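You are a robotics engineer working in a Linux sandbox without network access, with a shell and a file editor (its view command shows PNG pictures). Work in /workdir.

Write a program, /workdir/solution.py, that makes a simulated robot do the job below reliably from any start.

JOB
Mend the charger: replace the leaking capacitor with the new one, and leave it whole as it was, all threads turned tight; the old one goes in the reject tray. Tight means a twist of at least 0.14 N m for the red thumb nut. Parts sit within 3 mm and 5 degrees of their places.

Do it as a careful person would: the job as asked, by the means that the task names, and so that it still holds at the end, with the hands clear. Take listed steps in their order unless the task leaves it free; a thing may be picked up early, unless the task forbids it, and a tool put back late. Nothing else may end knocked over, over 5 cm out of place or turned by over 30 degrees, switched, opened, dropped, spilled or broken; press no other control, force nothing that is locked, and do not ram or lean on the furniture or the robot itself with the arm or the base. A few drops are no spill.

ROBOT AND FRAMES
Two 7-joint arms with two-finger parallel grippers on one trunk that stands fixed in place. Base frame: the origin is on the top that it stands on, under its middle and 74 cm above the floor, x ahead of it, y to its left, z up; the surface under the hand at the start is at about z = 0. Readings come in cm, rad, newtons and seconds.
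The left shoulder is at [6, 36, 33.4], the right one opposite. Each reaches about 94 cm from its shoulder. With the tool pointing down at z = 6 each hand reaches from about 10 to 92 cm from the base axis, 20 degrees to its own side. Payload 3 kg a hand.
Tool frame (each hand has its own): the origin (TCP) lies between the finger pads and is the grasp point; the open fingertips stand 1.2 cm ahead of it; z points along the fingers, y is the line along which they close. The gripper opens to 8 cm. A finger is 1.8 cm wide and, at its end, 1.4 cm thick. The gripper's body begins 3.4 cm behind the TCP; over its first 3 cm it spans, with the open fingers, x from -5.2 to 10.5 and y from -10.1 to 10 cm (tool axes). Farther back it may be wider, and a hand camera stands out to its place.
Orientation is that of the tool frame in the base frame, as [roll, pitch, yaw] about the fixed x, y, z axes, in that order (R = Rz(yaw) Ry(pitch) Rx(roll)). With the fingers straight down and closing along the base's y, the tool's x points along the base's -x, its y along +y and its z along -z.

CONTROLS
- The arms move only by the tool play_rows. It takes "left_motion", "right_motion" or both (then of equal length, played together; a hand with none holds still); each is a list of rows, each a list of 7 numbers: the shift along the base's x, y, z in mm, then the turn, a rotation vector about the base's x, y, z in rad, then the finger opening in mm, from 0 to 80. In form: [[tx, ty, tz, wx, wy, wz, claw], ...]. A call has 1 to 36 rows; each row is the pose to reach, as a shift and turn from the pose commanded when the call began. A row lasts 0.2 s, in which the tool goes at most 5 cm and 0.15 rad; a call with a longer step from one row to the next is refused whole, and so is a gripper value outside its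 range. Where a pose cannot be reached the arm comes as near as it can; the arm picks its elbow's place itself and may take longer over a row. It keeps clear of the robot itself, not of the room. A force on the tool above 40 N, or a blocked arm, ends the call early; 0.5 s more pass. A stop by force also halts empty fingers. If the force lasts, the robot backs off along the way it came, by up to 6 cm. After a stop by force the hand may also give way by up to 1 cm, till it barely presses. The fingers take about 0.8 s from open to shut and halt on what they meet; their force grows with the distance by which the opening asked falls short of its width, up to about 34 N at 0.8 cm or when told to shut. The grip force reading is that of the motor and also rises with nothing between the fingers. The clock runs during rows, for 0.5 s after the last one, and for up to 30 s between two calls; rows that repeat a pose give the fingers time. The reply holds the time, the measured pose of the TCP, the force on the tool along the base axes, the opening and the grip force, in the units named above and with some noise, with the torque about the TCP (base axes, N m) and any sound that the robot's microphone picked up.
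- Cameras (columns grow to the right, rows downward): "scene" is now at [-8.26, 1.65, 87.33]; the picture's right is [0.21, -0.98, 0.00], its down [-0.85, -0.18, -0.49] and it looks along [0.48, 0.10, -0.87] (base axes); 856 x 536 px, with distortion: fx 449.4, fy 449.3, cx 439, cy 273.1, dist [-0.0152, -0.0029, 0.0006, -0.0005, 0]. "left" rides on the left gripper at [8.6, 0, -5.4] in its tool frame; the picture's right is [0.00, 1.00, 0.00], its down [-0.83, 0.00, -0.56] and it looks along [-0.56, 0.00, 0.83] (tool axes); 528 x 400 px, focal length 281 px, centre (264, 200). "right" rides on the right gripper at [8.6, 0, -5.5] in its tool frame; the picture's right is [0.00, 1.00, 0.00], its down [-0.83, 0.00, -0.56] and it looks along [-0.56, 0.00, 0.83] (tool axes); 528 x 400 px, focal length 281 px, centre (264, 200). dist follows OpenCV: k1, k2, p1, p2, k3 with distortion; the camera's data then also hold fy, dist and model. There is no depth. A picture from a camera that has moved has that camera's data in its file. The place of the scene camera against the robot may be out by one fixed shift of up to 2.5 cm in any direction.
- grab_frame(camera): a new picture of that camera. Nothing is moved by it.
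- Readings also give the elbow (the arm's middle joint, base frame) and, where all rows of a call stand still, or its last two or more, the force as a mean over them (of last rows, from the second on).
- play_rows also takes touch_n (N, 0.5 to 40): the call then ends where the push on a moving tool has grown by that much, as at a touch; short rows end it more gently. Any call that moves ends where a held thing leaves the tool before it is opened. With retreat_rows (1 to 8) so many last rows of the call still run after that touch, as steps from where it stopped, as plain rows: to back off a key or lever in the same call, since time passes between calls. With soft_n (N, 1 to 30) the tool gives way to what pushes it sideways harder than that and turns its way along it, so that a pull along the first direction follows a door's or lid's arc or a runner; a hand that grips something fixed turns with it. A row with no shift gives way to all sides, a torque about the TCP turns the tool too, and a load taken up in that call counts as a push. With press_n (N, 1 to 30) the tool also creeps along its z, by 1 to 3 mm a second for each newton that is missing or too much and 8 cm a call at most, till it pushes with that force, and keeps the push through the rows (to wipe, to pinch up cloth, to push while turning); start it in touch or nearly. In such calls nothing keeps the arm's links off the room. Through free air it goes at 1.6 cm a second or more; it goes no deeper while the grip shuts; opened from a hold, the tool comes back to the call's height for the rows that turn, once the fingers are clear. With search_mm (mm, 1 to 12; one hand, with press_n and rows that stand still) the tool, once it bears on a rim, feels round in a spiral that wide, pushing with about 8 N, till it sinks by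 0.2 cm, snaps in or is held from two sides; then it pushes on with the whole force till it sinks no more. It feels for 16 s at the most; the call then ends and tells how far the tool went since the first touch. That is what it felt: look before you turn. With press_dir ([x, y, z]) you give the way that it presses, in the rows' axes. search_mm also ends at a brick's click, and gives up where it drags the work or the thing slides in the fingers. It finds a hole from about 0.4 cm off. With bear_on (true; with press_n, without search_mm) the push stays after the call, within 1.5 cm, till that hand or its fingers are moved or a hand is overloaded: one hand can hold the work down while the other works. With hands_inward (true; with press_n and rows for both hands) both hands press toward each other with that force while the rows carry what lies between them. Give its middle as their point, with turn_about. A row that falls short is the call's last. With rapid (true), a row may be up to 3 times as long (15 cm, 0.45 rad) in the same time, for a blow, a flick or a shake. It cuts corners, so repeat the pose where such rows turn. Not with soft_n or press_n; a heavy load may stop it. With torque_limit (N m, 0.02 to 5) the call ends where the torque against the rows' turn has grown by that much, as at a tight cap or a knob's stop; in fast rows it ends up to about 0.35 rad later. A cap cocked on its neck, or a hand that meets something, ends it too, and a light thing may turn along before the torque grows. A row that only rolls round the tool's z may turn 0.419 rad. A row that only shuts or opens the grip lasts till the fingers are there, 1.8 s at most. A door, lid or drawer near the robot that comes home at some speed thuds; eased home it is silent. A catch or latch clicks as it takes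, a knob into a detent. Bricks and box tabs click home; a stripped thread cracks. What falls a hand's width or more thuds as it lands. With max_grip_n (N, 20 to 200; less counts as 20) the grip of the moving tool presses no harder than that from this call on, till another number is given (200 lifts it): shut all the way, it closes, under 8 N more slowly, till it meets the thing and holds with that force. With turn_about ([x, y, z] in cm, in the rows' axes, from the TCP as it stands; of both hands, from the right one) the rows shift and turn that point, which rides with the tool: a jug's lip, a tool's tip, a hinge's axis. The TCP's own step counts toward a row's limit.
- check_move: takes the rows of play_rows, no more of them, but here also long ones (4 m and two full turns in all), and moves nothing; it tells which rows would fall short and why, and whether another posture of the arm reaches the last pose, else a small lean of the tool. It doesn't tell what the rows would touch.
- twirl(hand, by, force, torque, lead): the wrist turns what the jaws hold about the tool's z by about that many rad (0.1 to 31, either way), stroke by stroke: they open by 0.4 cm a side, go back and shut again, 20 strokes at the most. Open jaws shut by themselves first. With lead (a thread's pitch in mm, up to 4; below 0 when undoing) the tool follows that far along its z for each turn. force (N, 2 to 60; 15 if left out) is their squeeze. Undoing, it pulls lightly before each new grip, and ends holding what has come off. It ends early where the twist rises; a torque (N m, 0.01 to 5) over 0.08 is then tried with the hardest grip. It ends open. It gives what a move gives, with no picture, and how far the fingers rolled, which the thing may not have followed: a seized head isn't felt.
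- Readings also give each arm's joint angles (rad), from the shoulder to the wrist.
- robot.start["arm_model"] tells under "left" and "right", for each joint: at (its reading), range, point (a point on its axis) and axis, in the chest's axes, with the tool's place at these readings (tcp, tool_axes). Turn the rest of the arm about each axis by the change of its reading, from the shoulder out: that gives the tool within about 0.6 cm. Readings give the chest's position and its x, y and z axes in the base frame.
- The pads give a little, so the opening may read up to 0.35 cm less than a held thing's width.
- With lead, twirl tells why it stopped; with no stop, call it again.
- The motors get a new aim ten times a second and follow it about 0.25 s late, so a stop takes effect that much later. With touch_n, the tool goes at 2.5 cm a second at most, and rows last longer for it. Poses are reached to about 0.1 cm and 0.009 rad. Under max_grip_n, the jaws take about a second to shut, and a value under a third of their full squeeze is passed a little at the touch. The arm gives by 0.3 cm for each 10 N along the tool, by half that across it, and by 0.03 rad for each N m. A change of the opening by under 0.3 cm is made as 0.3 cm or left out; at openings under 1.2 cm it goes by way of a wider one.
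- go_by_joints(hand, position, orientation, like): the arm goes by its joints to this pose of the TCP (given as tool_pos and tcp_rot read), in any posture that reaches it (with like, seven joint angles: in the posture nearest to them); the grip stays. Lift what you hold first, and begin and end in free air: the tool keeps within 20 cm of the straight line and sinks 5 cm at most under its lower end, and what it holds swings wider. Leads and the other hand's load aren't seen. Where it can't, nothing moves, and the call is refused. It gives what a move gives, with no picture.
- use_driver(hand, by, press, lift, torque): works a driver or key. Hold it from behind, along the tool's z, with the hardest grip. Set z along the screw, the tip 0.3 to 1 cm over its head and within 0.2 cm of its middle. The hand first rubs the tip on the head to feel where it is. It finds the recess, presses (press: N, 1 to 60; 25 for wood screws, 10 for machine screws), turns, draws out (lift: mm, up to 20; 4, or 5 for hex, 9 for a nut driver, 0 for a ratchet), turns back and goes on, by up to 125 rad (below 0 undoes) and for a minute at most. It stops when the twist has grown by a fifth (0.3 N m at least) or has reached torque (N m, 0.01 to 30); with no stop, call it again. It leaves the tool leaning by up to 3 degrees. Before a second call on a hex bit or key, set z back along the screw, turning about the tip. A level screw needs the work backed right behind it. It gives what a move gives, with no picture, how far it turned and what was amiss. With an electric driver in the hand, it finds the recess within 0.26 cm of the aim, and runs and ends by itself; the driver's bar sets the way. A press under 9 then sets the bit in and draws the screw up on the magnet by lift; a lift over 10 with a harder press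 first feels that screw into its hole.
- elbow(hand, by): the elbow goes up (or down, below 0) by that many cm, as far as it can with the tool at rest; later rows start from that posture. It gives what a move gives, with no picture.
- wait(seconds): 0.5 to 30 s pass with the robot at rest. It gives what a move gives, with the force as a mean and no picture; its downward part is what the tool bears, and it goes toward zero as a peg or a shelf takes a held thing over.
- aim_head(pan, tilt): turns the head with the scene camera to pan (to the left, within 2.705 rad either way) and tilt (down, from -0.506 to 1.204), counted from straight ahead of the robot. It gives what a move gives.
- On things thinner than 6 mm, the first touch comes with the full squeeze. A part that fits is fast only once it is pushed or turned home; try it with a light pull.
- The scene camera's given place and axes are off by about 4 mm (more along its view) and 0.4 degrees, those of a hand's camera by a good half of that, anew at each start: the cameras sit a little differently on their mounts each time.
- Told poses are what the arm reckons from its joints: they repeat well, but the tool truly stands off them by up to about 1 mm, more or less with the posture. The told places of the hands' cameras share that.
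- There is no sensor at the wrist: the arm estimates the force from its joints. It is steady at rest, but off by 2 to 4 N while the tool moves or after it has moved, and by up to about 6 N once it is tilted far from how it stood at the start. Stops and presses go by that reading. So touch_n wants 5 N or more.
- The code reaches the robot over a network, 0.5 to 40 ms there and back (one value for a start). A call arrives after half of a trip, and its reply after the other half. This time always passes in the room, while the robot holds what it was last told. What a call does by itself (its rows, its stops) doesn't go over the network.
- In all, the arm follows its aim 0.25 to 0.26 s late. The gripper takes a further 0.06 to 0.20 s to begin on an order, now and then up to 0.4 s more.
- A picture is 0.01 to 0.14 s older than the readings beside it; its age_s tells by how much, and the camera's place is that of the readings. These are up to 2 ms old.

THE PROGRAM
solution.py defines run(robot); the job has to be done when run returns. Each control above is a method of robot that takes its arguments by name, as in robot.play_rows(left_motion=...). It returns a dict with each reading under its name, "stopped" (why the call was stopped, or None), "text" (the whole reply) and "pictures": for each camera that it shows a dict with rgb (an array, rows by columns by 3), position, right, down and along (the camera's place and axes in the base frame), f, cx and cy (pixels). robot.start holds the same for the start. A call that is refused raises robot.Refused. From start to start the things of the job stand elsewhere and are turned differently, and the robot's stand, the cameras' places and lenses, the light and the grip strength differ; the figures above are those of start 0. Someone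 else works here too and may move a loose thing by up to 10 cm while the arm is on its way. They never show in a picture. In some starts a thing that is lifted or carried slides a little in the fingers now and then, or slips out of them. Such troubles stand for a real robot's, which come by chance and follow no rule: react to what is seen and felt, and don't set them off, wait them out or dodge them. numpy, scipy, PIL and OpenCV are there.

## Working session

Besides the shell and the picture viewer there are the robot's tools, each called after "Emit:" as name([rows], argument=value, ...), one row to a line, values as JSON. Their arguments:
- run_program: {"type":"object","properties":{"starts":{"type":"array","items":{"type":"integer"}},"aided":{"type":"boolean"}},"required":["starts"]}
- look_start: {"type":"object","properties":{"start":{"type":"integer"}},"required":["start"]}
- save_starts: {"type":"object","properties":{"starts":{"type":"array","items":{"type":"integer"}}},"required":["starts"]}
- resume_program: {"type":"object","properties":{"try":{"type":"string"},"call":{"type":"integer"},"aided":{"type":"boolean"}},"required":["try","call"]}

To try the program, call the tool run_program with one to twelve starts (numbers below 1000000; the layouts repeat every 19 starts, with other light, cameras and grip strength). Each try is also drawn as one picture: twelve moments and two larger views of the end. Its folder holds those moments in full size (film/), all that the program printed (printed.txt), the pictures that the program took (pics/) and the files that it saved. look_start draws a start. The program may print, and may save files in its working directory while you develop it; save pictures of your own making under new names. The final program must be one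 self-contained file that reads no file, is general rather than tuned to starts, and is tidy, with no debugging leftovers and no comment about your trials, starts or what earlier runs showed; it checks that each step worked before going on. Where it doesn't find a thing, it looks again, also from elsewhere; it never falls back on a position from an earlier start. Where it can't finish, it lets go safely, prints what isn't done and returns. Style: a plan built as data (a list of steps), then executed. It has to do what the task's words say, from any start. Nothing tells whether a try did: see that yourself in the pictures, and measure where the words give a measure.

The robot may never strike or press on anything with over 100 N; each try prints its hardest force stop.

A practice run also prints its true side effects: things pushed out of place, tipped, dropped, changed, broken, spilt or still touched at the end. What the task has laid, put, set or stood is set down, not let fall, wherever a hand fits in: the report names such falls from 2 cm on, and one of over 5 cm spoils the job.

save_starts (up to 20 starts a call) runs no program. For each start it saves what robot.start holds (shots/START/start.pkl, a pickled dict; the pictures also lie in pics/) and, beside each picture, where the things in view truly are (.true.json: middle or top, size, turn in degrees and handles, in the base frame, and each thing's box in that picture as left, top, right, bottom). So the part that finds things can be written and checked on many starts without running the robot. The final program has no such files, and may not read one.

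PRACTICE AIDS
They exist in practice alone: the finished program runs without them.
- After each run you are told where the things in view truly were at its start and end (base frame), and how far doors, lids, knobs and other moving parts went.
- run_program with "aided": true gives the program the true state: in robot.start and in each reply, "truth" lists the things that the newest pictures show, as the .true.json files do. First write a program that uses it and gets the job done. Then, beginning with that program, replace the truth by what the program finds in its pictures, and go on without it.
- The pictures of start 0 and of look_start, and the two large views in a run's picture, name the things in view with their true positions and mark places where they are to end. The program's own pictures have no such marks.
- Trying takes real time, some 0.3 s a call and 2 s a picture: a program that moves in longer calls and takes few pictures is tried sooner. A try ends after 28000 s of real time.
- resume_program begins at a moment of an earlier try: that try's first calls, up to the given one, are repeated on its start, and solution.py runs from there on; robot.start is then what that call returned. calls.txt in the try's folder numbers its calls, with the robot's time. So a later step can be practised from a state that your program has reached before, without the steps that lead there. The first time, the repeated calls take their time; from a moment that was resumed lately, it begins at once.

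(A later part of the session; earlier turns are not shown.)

View /tmp/m.png

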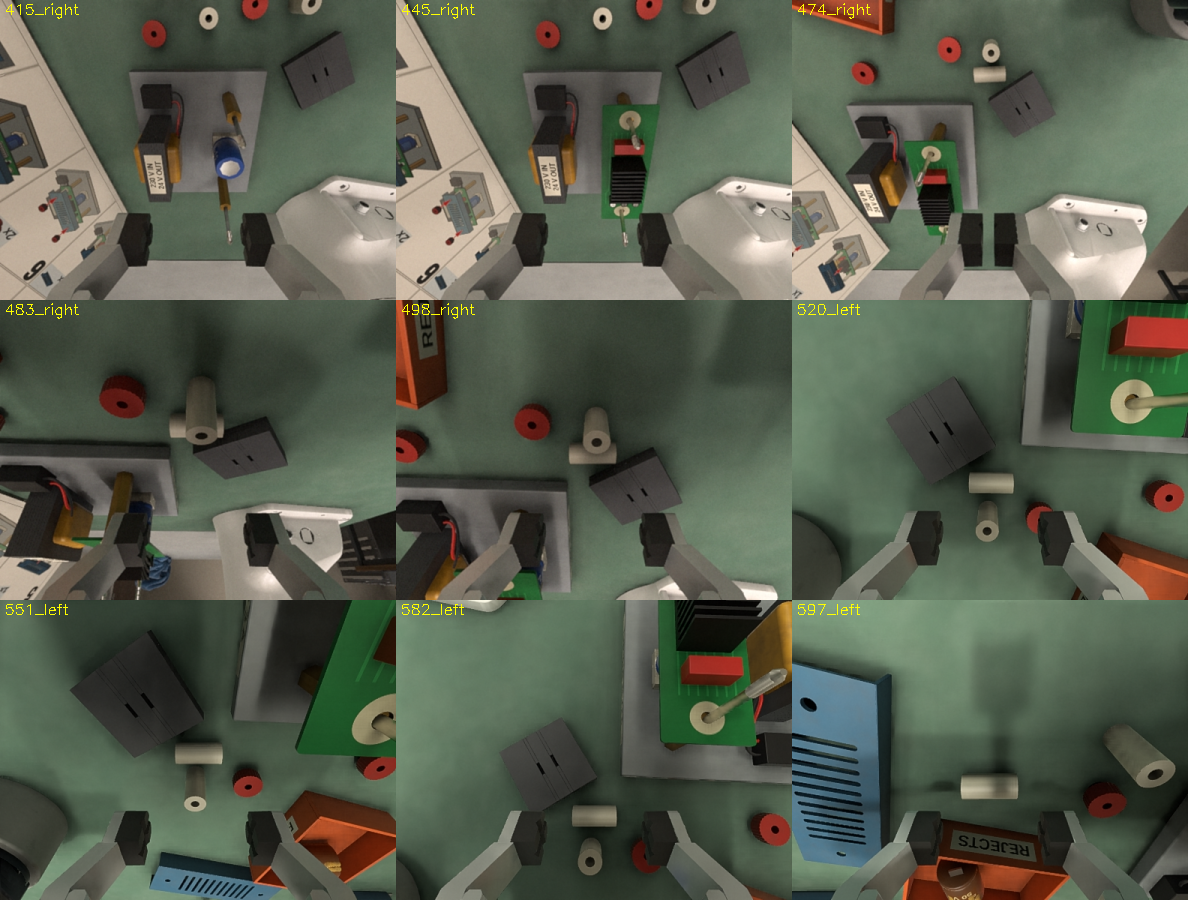

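Emit:
run_program(starts=[224,225,226,227,228,229,230,231,232,233,234,235])

```text
start 224: the program ran to its end; ended at 1343 s after 576 calls; force stops 0; side effects: none; picture: runs/071_start224/film.png
truly, at the start (base frame, cm): regulator board middle [32.8, 15.0, 7.9], turned -90.0 degrees; slotted guard middle [32.8, 15.0, 9.5], turned -90.0 degrees; new capacitor middle [22.9, 23.0, 1.5], turned 166.0 degrees; red thumb nut middle [32.8, 20.8, 10.9], turned -90.0 degrees; red thumb nut middle [32.8, 9.2, 10.9], turned -90.0 degrees; leaking capacitor middle [32.8, 15.0, 4.2], turned -90.0 degrees; reject tray top [39.6, -2.8, 0.4], turned 90.0 degrees; reject tray middle [39.6, -2.8, 1.4], turned -90.0 degrees; charger leaflet middle [59.5, 20.5, 13.3], turned -83.0 degrees; charger middle [36.0, 15.0, 5.6], turned -90.0 degrees; red plug middle [36.3, -26.2, 0.7], turned -20.0 degrees; yellow plug middle [32.6, -23.4, 0.7], turned -20.0 degrees
truly, at the end (base frame, cm): regulator board middle [32.7, 15.0, 7.9], turned -89.0 degrees; spacer sleeve middle [32.7, 9.2, 8.5], turned -87.0 degrees; slotted guard middle [32.7, 14.9, 9.4], turned -90.0 degrees; new capacitor middle [32.6, 15.0, 4.2], turned 91.0 degrees; red thumb nut middle [32.6, 20.7, 10.9], turned -150.0 degrees; red thumb nut middle [32.7, 9.1, 10.9], turned 30.0 degrees; leaking capacitor middle [39.2, -3.9, 1.9], turned 12.0 degrees; reject tray top [39.6, -2.8, 0.4], turned 90.0 degrees; wiring chart middle [64.9, -48.0, 13.3], turned -90.0 degrees; red plug middle [36.3, -26.2, 0.7], turned -20.0 degrees; white plug middle [25.0, -25.4, 0.7], turned -20.0 degrees; black plug middle [28.7, -24.2, 0.7], turned -20.0 degrees; yellow plug middle [32.6, -23.4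, 0.7], turned -20.0 degrees
The charger is mended.

start 225: the program ran to its end; ended at 66 s after 73 calls; force stops 0; side effects: none; picture: runs/071_start225/film.png
truly, at the start (base frame, cm): regulator board middle [22.8, 20.0, 7.9], turned -90.0 degrees; slotted guard middle [22.8, 20.0, 9.5], turned -90.0 degrees; new capacitor middle [11.3, 17.3, 1.5], turned -106.0 degrees; red thumb nut middle [22.8, 25.8, 10.9], turned -90.0 degrees; red thumb nut middle [22.8, 14.2, 10.9], turned -90.0 degrees; reject tray top [27.9, -0.5, 0.4], turned 86.0 degrees; charger leaflet middle [46.4, 26.0, 13.3], turned -87.0 degrees
truly, at the end (base frame, cm): regulator board middle [22.8, 20.0, 7.9], turned -90.0 degrees; slotted guard middle [22.8, 20.0, 9.5], turned -90.0 degrees; new capacitor middle [11.3, 17.3, 1.5], turned -106.0 degrees; red thumb nut middle [22.8, 25.8, 10.9], turned -90.0 degrees; red thumb nut middle [22.8, 14.2, 10.9], turned -90.0 degrees; reject tray top [27.9, -0.5, 0.4], turned 86.0 degrees; wiring chart middle [54.9, -43.0, 13.3], turned -90.0 degrees
While trying to measure the left camera's mount: the left camera does not see the charger.
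While trying to measure the left camera's mount: the left camera does not see the charger.
While trying to measure the left camera's mount: the left camera does not see the charger.
While trying to measure the left camera's mount: the left camera does not see the charger.
While trying to measure the left camera's mount: the left camera does not see the charger.
While trying to measure the left camera's mount: the left camera does not see the charger.
While trying to measure the left camera's mount: the left camera does not see the charger.
While trying to measure the left camera's mount: the left camera does not see the charger.
Not done: measure the left camera's mount; choose where to put the parts down; undo the first thumb nut; undo the second thumb nut; lift off the guard; lift off the first sleeve; lift off the second sleeve; lift off the board; put the leaking capacitor in the reject tray; gather what has gone astray; plug in the new capacitor; put the board back; put the second sleeve back; put the first sleeve back; put the guard back; turn the second thumb nut tight; turn the first thumb nut tight; take the hands away.

start 226: the program ran to its end; ended at 1284 s after 550 calls; force stops 0; side effects: none; picture: runs/071_start226/film.png
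truly, at the start (base frame, cm): regulator board middle [32.8, 15.0, 7.9], turned -90.0 degrees; slotted guard middle [32.8, 15.0, 9.5], turned -90.0 degrees; new capacitor middle [24.1, -9.1, 1.5], turned 48.0 degrees; red thumb nut middle [32.8, 20.8, 10.9], turned -90.0 degrees; red thumb nut middle [32.8, 9.2, 10.9], turned -90.0 degrees; leaking capacitor middle [32.8, 15.0, 4.2], turned -90.0 degrees; reject tray top [39.2, -6.0, 0.4], turned 101.0 degrees; charger leaflet middle [60.6, 20.9, 13.3], turned -97.0 degrees; reject tray middle [39.2, -6.0, 1.4], turned -79.0 degrees; red plug middle [36.3, -26.2, 0.7], turned -20.0 degrees; yellow plug middle [32.6, -23.4, 0.7], turned -20.0 degrees; charger middle [36.0, 15.0, 5.6], turned -90.0 degrees; black plug middle [28.7, -24.2, 0.7], turned -20.0 degrees; wiring chart middle [64.9, -48.0, 13.3], turned -90.0 degrees
truly, at the end (base frame, cm): regulator board middle [32.8, 15.0, 7.9], turned -90.0 degrees; slotted guard middle [32.8, 14.9, 9.4], turned -90.0 degrees; new capacitor middle [32.8, 15.0, 4.2], turned 90.0 degrees; red thumb nut middle [32.8, 20.7, 10.9], turned -156.0 degrees; red thumb nut middle [32.8, 9.1, 10.9], turned 70.0 degrees; leaking capacitor middle [38.3, -5.0, 1.9], turned 108.0 degrees; reject tray top [39.2, -6.0, 0.4], turned 101.0 degrees; wiring chart middle [64.9, -48.0, 13.3], turned -90.0 degrees; red plug middle [36.3, -26.2, 0.7], turned -20.0 degrees; white plug middle [25.0, -25.4, 0.7], turned -20.0 degrees; black plug middle [28.7, -24.2, 0.7], turned -20.0 degrees; yellow plug middle [32.6, -23.4, 0.7], turned -20.0 degrees
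The charger is mended.

start 227: the program ran to its end; ended at 1288 s after 543 calls; force stops 0; side effects: none; picture: runs/071_start227/film.png
truly, at the start (base frame, cm): regulator board middle [32.8, 20.0, 7.9], turned -90.0 degrees; slotted guard middle [32.8, 20.0, 9.5], turned -90.0 degrees; new capacitor middle [28.3, -4.9, 1.5], turned 102.0 degrees; red thumb nut middle [32.8, 25.8, 10.9], turned -90.0 degrees; red thumb nut middle [32.8, 14.2, 10.9], turned -90.0 degrees; leaking capacitor middle [32.8, 20.0, 4.2], turned -90.0 degrees; reject tray top [38.5, 1.6, 0.4], turned 95.0 degrees; charger leaflet middle [58.0, 10.7, 13.3], turned -82.0 degrees; reject tray middle [38.5, 1.6, 1.4], turned -85.0 degrees; charger middle [36.0, 20.0, 5.6], turned -90.0 degrees; capacitor holder middle [26.4, 6.4, 0.6], turned -95.0 degrees; yellow plug middle [32.6, -18.4, 0.7], turned -20.0 degrees; red plug middle [36.3, -21.2, 0.7], turned -20.0 degrees
truly, at the end (base frame, cm): regulator board middle [32.8, 20.1, 7.9], turned -90.0 degrees; slotted guard middle [32.8, 20.1, 9.4], turned -90.0 degrees; new capacitor middle [32.7, 20.1, 4.2], turned 90.0 degrees; red thumb nut middle [32.7, 25.8, 10.9], turned -148.0 degrees; red thumb nut middle [32.7, 14.2, 10.9], turned 77.0 degrees; leaking capacitor middle [37.9, 1.8, 1.9], turned 102.0 degrees; reject tray top [38.5, 1.6, 0.4], turned 95.0 degrees; wiring chart middle [64.9, -43.0, 13.3], turned -90.0 degrees
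The charger is mended.

start 228: the program ran to its end; ended at 990 s after 507 calls; force stops 0; side effects: new capacitor is still touched; picture: runs/071_start228/film.png
truly, at the start (base frame, cm): regulator board middle [32.8, 15.0, 7.9], turned -90.0 degrees; slotted guard middle [32.8, 15.0, 9.5], turned -90.0 degrees; new capacitor middle [24.1, 18.1, 1.5], turned 151.0 degrees; red thumb nut middle [32.8, 20.8, 10.9], turned -90.0 degrees; red thumb nut middle [32.8, 9.2, 10.9], turned -90.0 degrees; leaking capacitor middle [32.8, 15.0, 4.2], turned -90.0 degrees; reject tray top [38.5, -1.2, 0.4], turned 97.0 degrees; charger leaflet middle [56.7, 16.7, 13.3], turned -89.0 degrees; reject tray middle [38.5, -1.2, 1.4], turned -83.0 degrees; charger middle [36.0, 15.0, 5.6], turned -90.0 degrees; red plug middle [36.3, -26.2, 0.7], turned -20.0 degrees; yellow plug middle [32.6, -23.4, 0.7], turned -20.0 degrees; capacitor holder middle [25.1, 0.4, 0.6], turned -119.0 degrees; black plug middle [28.7, -24.2, 0.7], turned -20.0 degrees
truly, at the end (base frame, cm): regulator board middle [13.9, 13.0, 2.9], turned -90.0 degrees; spacer sleeve middle [22.0, 10.0, 1.6], turned -172.0 degrees; spacer sleeve middle [35.0, -11.0, 1.6], turned -90.0 degrees; slotted guard middle [14.1, 13.0, 0.8], turned -90.0 degrees; new capacitor middle [21.0, -16.0, 2.8], turned -119.0 degrees; red thumb nut middle [28.1, -12.0, 0.7], turned -113.0 degrees; white plug middle [25.0, -25.4, 0.7], turned -20.0 degrees; black plug middle [28.7, -24.2, 0.7], turned -20.0 degrees; yellow plug middle [32.6, -23.4, 0.7], turned -20.0 degrees; capacitor holder middle [25.1, 0.4, 0.6], turned -119.0 degrees; red plug middle [36.3, -26.2, 0.7], turned -20.0 degrees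; reject tray middle [38.5, -1.2, 1.4], turned -83.0 degrees; charger middle [36.0, 15.0, 5.6], turned -90.0 degrees; wiring chart middle [64.9, -48.0, 13.3], turned -90.0 degrees
While trying to plug in the new capacitor: the new capacitor is not where it was.
While trying to plug in the new capacitor: the new capacitor slipped out of the fingers.
While trying to plug in the new capacitor: the blades of the new capacitor were not seen.
While trying to plug in the new capacitor: something lies where the new capacitor was to go.
While trying to plug in the new capacitor: something lies where the new capacitor was to go.
While trying to plug in the new capacitor: something lies where the new capacitor was to go.
While trying to plug in the new capacitor: something lies where the new capacitor was to go.
While trying to plug in the new capacitor: something lies where the new capacitor was to go.
Not done: plug in the new capacitor; put the board back; put the second sleeve back; put the first sleeve back; put the guard back; turn the second thumb nut tight; turn the first thumb nut tight; take the hands away.
While trying to let go: something lies where the new capacitor was to go.
While trying to let go: something lies where the new capacitor was to go.
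While trying to let go: something lies where the new capacitor was to go.
While trying to let go: something lies where the new capacitor was to go.
While trying to let go: something lies where the new capacitor was to go.
While trying to let go: something lies where the new capacitor was to go.
While trying to let go: something lies where the new capacitor was to go.
While trying to let go: something lies where the new capacitor was to go.

start 229: the program ran to its end; ended at 1125 s after 644 calls; force stops 0; side effects: none; picture: runs/071_start229/film.png
truly, at the start (base frame, cm): regulator board middle [22.8, 15.0, 7.9], turned -90.0 degrees; slotted guard middle [22.8, 15.0, 9.5], turned -90.0 degrees; new capacitor middle [12.3, 9.3, 1.5], turned 173.0 degrees; red thumb nut middle [22.8, 20.8, 10.9], turned -90.0 degrees; red thumb nut middle [22.8, 9.2, 10.9], turned -90.0 degrees; leaking capacitor middle [22.8, 15.0, 4.2], turned -90.0 degrees; reject tray top [34.2, -1.0, 0.4], turned 89.0 degrees; charger leaflet middle [51.0, 14.0, 13.3], turned -89.0 degrees; reject tray middle [34.2, -1.0, 1.4], turned -91.0 degrees; charger middle [26.0, 15.0, 5.6], turned -90.0 degrees
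truly, at the end (base frame, cm): regulator board middle [22.8, 15.1, 7.9], turned -90.0 degrees; spacer sleeve middle [22.8, 9.2, 8.5], turned -90.0 degrees; slotted guard middle [22.8, 15.1, 9.5], turned -89.0 degrees; new capacitor middle [22.8, 15.0, 4.2], turned 90.0 degrees; red thumb nut middle [27.5, 2.8, 1.0], turned -177.0 degrees; red thumb nut middle [12.3, -4.8, 0.7], turned -172.0 degrees; leaking capacitor middle [33.4, -0.7, 1.9], turned -82.0 degrees; reject tray top [34.2, -1.1, 0.4], turned 90.0 degrees; wiring chart middle [54.9, -48.0, 13.3], turned -90.0 degrees; red plug middle [26.3, -26.2, 0.7], turned -20.0 degrees
While trying to undo the first thumb nut: the first nut slipped out of the fingers.
While trying to put the second sleeve back: the second sleeve does not go down.
While trying to turn the second thumb nut tight: the second nut slipped out of the fingers.
While trying to turn the second thumb nut tight: the fingers met something on their way to the second nut.
While trying to turn the second thumb nut tight: the fingers met something on their way to the second nut.
While trying to turn the second thumb nut tight: the fingers met something on their way to the second nut.
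While trying to turn the second thumb nut tight: the fingers met something on their way to the second nut.
While trying to turn the second thumb nut tight: the fingers met something on their way to the second nut.
While trying to turn the second thumb nut tight: the fingers met something on their way to the second nut.
While trying to turn the second thumb nut tight: the fingers met something on their way to the second nut.
Not done: turn the second thumb nut tight; turn the first thumb nut tight; take the hands away.

start 230: the program ran to its end; ended at 1387 s after 629 calls; force stops 0; side effects: none; picture: runs/071_start230/film.png
truly, at the start (base frame, cm): regulator board middle [32.8, 15.0, 7.9], turned -90.0 degrees; slotted guard middle [32.8, 15.0, 9.5], turned -90.0 degrees; new capacitor middle [25.0, -8.4, 1.5], turned 135.0 degrees; red thumb nut middle [32.8, 20.8, 10.9], turned -90.0 degrees; red thumb nut middle [32.8, 9.2, 10.9], turned -90.0 degrees; leaking capacitor middle [32.8, 15.0, 4.2], turned -90.0 degrees; reject tray top [41.8, -3.3, 0.4], turned 97.0 degrees; charger leaflet middle [59.4, 10.4, 13.3], turned -90.0 degrees; reject tray middle [41.8, -3.3, 1.4], turned -83.0 degrees; charger middle [36.0, 15.0, 5.6], turned -90.0 degrees; red plug middle [36.3, -26.2, 0.7], turned -20.0 degrees; wiring chart middle [64.9, -48.0, 13.3], turned -90.0 degrees; yellow plug middle [32.6, -23.4, 0.7], turned -20.0 degrees; black plug middle [28.7, -24.2, 0.7], turned -20.0 degrees
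truly, at the end (base frame, cm): regulator board middle [32.7, 15.1, 7.9], turned -90.0 degrees; spacer sleeve middle [32.7, 9.2, 8.5], turned -89.0 degrees; slotted guard middle [32.6, 15.1, 9.4], turned -90.0 degrees; new capacitor middle [32.7, 15.0, 4.2], turned -90.0 degrees; red thumb nut middle [32.7, 20.8, 10.9], turned -149.0 degrees; red thumb nut middle [32.7, 9.2, 10.9], turned 31.0 degrees; leaking capacitor middle [41.0, -3.1, 1.9], turned -69.0 degrees; reject tray top [41.8, -3.3, 0.4], turned 97.0 degrees; wiring chart middle [64.9, -48.0, 13.3], turned -90.0 degrees; red plug middle [36.3, -26.2, 0.7], turned -20.0 degrees; white plug middle [25.0, -25.4, 0.7], turned -20.0 degrees; black plug middle [28.7, -24.2, 0.7], turned -20.0 degrees; yellow plug middle [32.6, -23.4, 0.7], turned -20.0 degrees
While trying to plug in the new capacitor: the new capacitor is not where it was.
The charger is mended.

start 231: the program ran to its end; ended at 1365 s after 592 calls; force stops 0; side effects: none; picture: runs/071_start231/film.png
truly, at the start (base frame, cm): regulator board middle [22.8, 15.0, 7.9], turned -90.0 degrees; slotted guard middle [22.8, 15.0, 9.5], turned -90.0 degrees; new capacitor middle [12.1, 14.3, 1.5], turned -30.0 degrees; red thumb nut middle [22.8, 20.8, 10.9], turned -90.0 degrees; red thumb nut middle [22.8, 9.2, 10.9], turned -90.0 degrees; reject tray top [32.5, -3.2, 0.4], turned 93.0 degrees; charger leaflet middle [52.4, 20.7, 13.3], turned -88.0 degrees; reject tray middle [32.5, -3.2, 1.4], turned -87.0 degrees; charger middle [26.0, 15.0, 5.6], turned -90.0 degrees
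truly, at the end (base frame, cm): regulator board middle [22.8, 15.1, 7.9], turned -90.0 degrees; slotted guard middle [22.8, 15.1, 9.4], turned -90.0 degrees; new capacitor middle [22.7, 15.0, 4.2], turned 90.0 degrees; red thumb nut middle [22.7, 20.8, 10.9], turned -151.0 degrees; red thumb nut middle [22.7, 9.2, 10.9], turned 98.0 degrees; leaking capacitor middle [32.3, -2.5, 1.9], turned 10.0 degrees; reject tray top [32.5, -3.2, 0.4], turned 93.0 degrees; wiring chart middle [54.9, -48.0, 13.3], turned -90.0 degrees; red plug middle [26.3, -26.2, 0.7], turned -20.0 degrees
The charger is mended.

start 232: the program ran to its end; ended at 1511 s after 702 calls; force stops 0; side effects: none; picture: runs/071_start232/film.png
truly, at the start (base frame, cm): regulator board middle [22.8, 20.0, 7.9], turned -90.0 degrees; slotted guard middle [22.8, 20.0, 9.5], turned -90.0 degrees; new capacitor middle [15.2, -2.1, 1.5], turned 16.0 degrees; red thumb nut middle [22.8, 25.8, 10.9], turned -90.0 degrees; red thumb nut middle [22.8, 14.2, 10.9], turned -90.0 degrees; reject tray top [29.2, -1.9, 0.4], turned 74.0 degrees; charger leaflet middle [49.5, 22.4, 13.3], turned -81.0 degrees; reject tray middle [29.2, -1.9, 1.4], turned -106.0 degrees
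truly, at the end (base frame, cm): regulator board middle [22.8, 20.1, 7.9], turned -90.0 degrees; slotted guard middle [22.8, 20.0, 9.4], turned -90.0 degrees; new capacitor middle [22.8, 20.0, 4.2], turned -90.0 degrees; red thumb nut middle [22.8, 25.8, 10.9], turned -147.0 degrees; red thumb nut middle [22.7, 14.2, 10.9], turned 88.0 degrees; leaking capacitor middle [29.1, -2.7, 1.9], turned -1.0 degrees; reject tray top [29.2, -1.9, 0.4], turned 74.0 degrees; wiring chart middle [54.9, -43.0, 13.3], turned -90.0 degrees
While trying to lift off the guard: the guard slipped out of the fingers.
While trying to lift off the first sleeve: go_by_joints was refused: it found no way there; nothing moved.
While trying to lift off the first sleeve: go_by_joints was refused: it found no way there; nothing moved.
While trying to plug in the new capacitor: the new capacitor slipped out of the fingers.
The charger is mended.

start 233: the program ran to its end; ended at 1376 s after 554 calls; force stops 0; side effects: none; picture: runs/071_start233/film.png
truly, at the start (base frame, cm): regulator board middle [22.8, 15.0, 7.9], turned -90.0 degrees; slotted guard middle [22.8, 15.0, 9.5], turned -90.0 degrees; new capacitor middle [12.5, -9.7, 1.5], turned 101.0 degrees; red thumb nut middle [22.8, 20.8, 10.9], turned -90.0 degrees; red thumb nut middle [22.8, 9.2, 10.9], turned -90.0 degrees; leaking capacitor middle [22.8, 15.0, 4.2], turned -90.0 degrees; reject tray top [29.3, -5.5, 0.4], turned 84.0 degrees; charger leaflet middle [49.1, 6.4, 13.3], turned -81.0 degrees; reject tray middle [29.3, -5.5, 1.4], turned -96.0 degrees
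truly, at the end (base frame, cm): regulator board middle [22.5, 15.0, 7.9], turned -90.0 degrees; slotted guard middle [22.5, 15.0, 9.4], turned -90.0 degrees; new capacitor middle [22.6, 14.9, 4.2], turned 91.0 degrees; red thumb nut middle [22.5, 20.8, 10.9], turned -152.0 degrees; red thumb nut middle [22.6, 9.2, 10.9], turned 64.0 degrees; leaking capacitor middle [29.5, -5.6, 1.9], turned 16.0 degrees; reject tray top [29.3, -5.5, 0.4], turned 84.0 degrees; wiring chart middle [54.9, -48.0, 13.3], turned -90.0 degrees; red plug middle [26.3, -26.2, 0.7], turned -20.0 degrees
The charger is mended.

start 234: the program ran to its end; ended at 1335 s after 577 calls; force stops 0; side effects: none; picture: runs/071_start234/film.png
truly, at the start (base frame, cm): regulator board middle [27.8, 15.0, 7.9], turned -90.0 degrees; slotted guard middle [27.8, 15.0, 9.5], turned -90.0 degrees; new capacitor middle [26.6, 30.3, 1.5], turned 42.0 degrees; red thumb nut middle [27.8, 20.8, 10.9], turned -90.0 degrees; red thumb nut middle [27.8, 9.2, 10.9], turned -90.0 degrees; leaking capacitor middle [27.8, 15.0, 4.2], turned -90.0 degrees; reject tray top [33.1, -2.4, 0.4], turned 77.0 degrees; charger leaflet middle [51.6, 6.3, 13.3], turned -90.0 degrees; reject tray middle [33.1, -2.4, 1.4], turned -103.0 degrees; charger middle [31.0, 15.0, 5.6], turned -90.0 degrees
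truly, at the end (base frame, cm): regulator board middle [27.6, 15.1, 7.9], turned -90.0 degrees; slotted guard middle [27.6, 15.0, 9.4], turned -90.0 degrees; new capacitor middle [27.7, 14.9, 4.2], turned 90.0 degrees; red thumb nut middle [27.7, 20.8, 10.9], turned -148.0 degrees; red thumb nut middle [27.7, 9.2, 10.9], turned 77.0 degrees; leaking capacitor middle [32.6, -0.3, 1.9], turned -96.0 degrees; reject tray top [33.1, -2.4, 0.4], turned 77.0 degrees; wiring chart middle [59.9, -48.0, 13.3], turned -90.0 degrees; red plug middle [31.3, -26.2, 0.7], turned -20.0 degrees; yellow plug middle [27.6, -23.4, 0.7], turned -20.0 degrees; black plug middle [23.7, -24.2, 0.7], turned -20.0 degrees; white plug middle [20.0, -25.4, 0.7], turned -20.0 degrees
The charger is mended.

start 235: the program ran to its end; ended at 1504 s after 714 calls; force stops 0; side effects: none; picture: runs/071_start235/film.png
truly, at the start (base frame, cm): regulator board middle [32.8, 15.0, 7.9], turned -90.0 degrees; slotted guard middle [32.8, 15.0, 9.5], turned -90.0 degrees; new capacitor middle [18.4, 9.8, 1.5], turned 77.0 degrees; red thumb nut middle [32.8, 20.8, 10.9], turned -90.0 degrees; red thumb nut middle [32.8, 9.2, 10.9], turned -90.0 degrees; leaking capacitor middle [32.8, 15.0, 4.2], turned -90.0 degrees; reject tray top [40.2, -3.4, 0.4], turned 89.0 degrees; charger leaflet middle [59.1, 11.1, 13.3], turned -85.0 degrees; reject tray middle [40.2, -3.4, 1.4], turned -91.0 degrees; charger middle [36.0, 15.0, 5.6], turned -90.0 degrees; capacitor holder middle [30.5, 0.4, 0.6], turned -102.0 degrees
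truly, at the end (base frame, cm): regulator board middle [32.6, 14.9, 7.9], turned -89.0 degrees; slotted guard middle [32.6, 14.9, 9.4], turned -90.0 degrees; new capacitor middle [32.5, 15.0, 4.3], turned 91.0 degrees; red thumb nut middle [32.5, 20.7, 10.9], turned -17.0 degrees; red thumb nut middle [32.6, 9.1, 10.9], turned 70.0 degrees; leaking capacitor middle [39.4, -1.4, 1.9], turned -82.0 degrees; reject tray top [40.2, -3.4, 0.4], turned 89.0 degrees; wiring chart middle [64.9, -48.0, 13.3], turned -90.0 degrees; red plug middle [36.3, -26.2, 0.7], turned -20.0 degrees; white plug middle [25.0, -25.4, 0.7], turned -20.0 degrees; black plug middle [28.7, -24.2, 0.7], turned -20.0 degrees; yellow plug middle [32.6, -23.4, 0.7], turned -20.0 degrees
While trying to undo the second thumb nut: the second nut slipped out of the fingers.
While trying to put the second sleeve back: the second sleeve does not go down.
While trying to turn the second thumb nut tight: the second nut is upside down.
While trying to turn the second thumb nut tight: the second nut slipped out of the fingers.
The charger is mended.
```

```bash
cd /workdir; wc -l src/*.py solution.py; md5sum solution.py
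```

```text
   102 src/a_head.py
   265 src/b_arm.py
   217 src/c_view.py
   243 src/d_parts.py
   230 src/e_find.py
   101 src/e_grasp.py
   589 src/f_work.py
    52 src/g_plan.py
  1799 solution.py
  3598 total
1c1d3c9fe8ed00340b7498a20dedf845  solution.py
```

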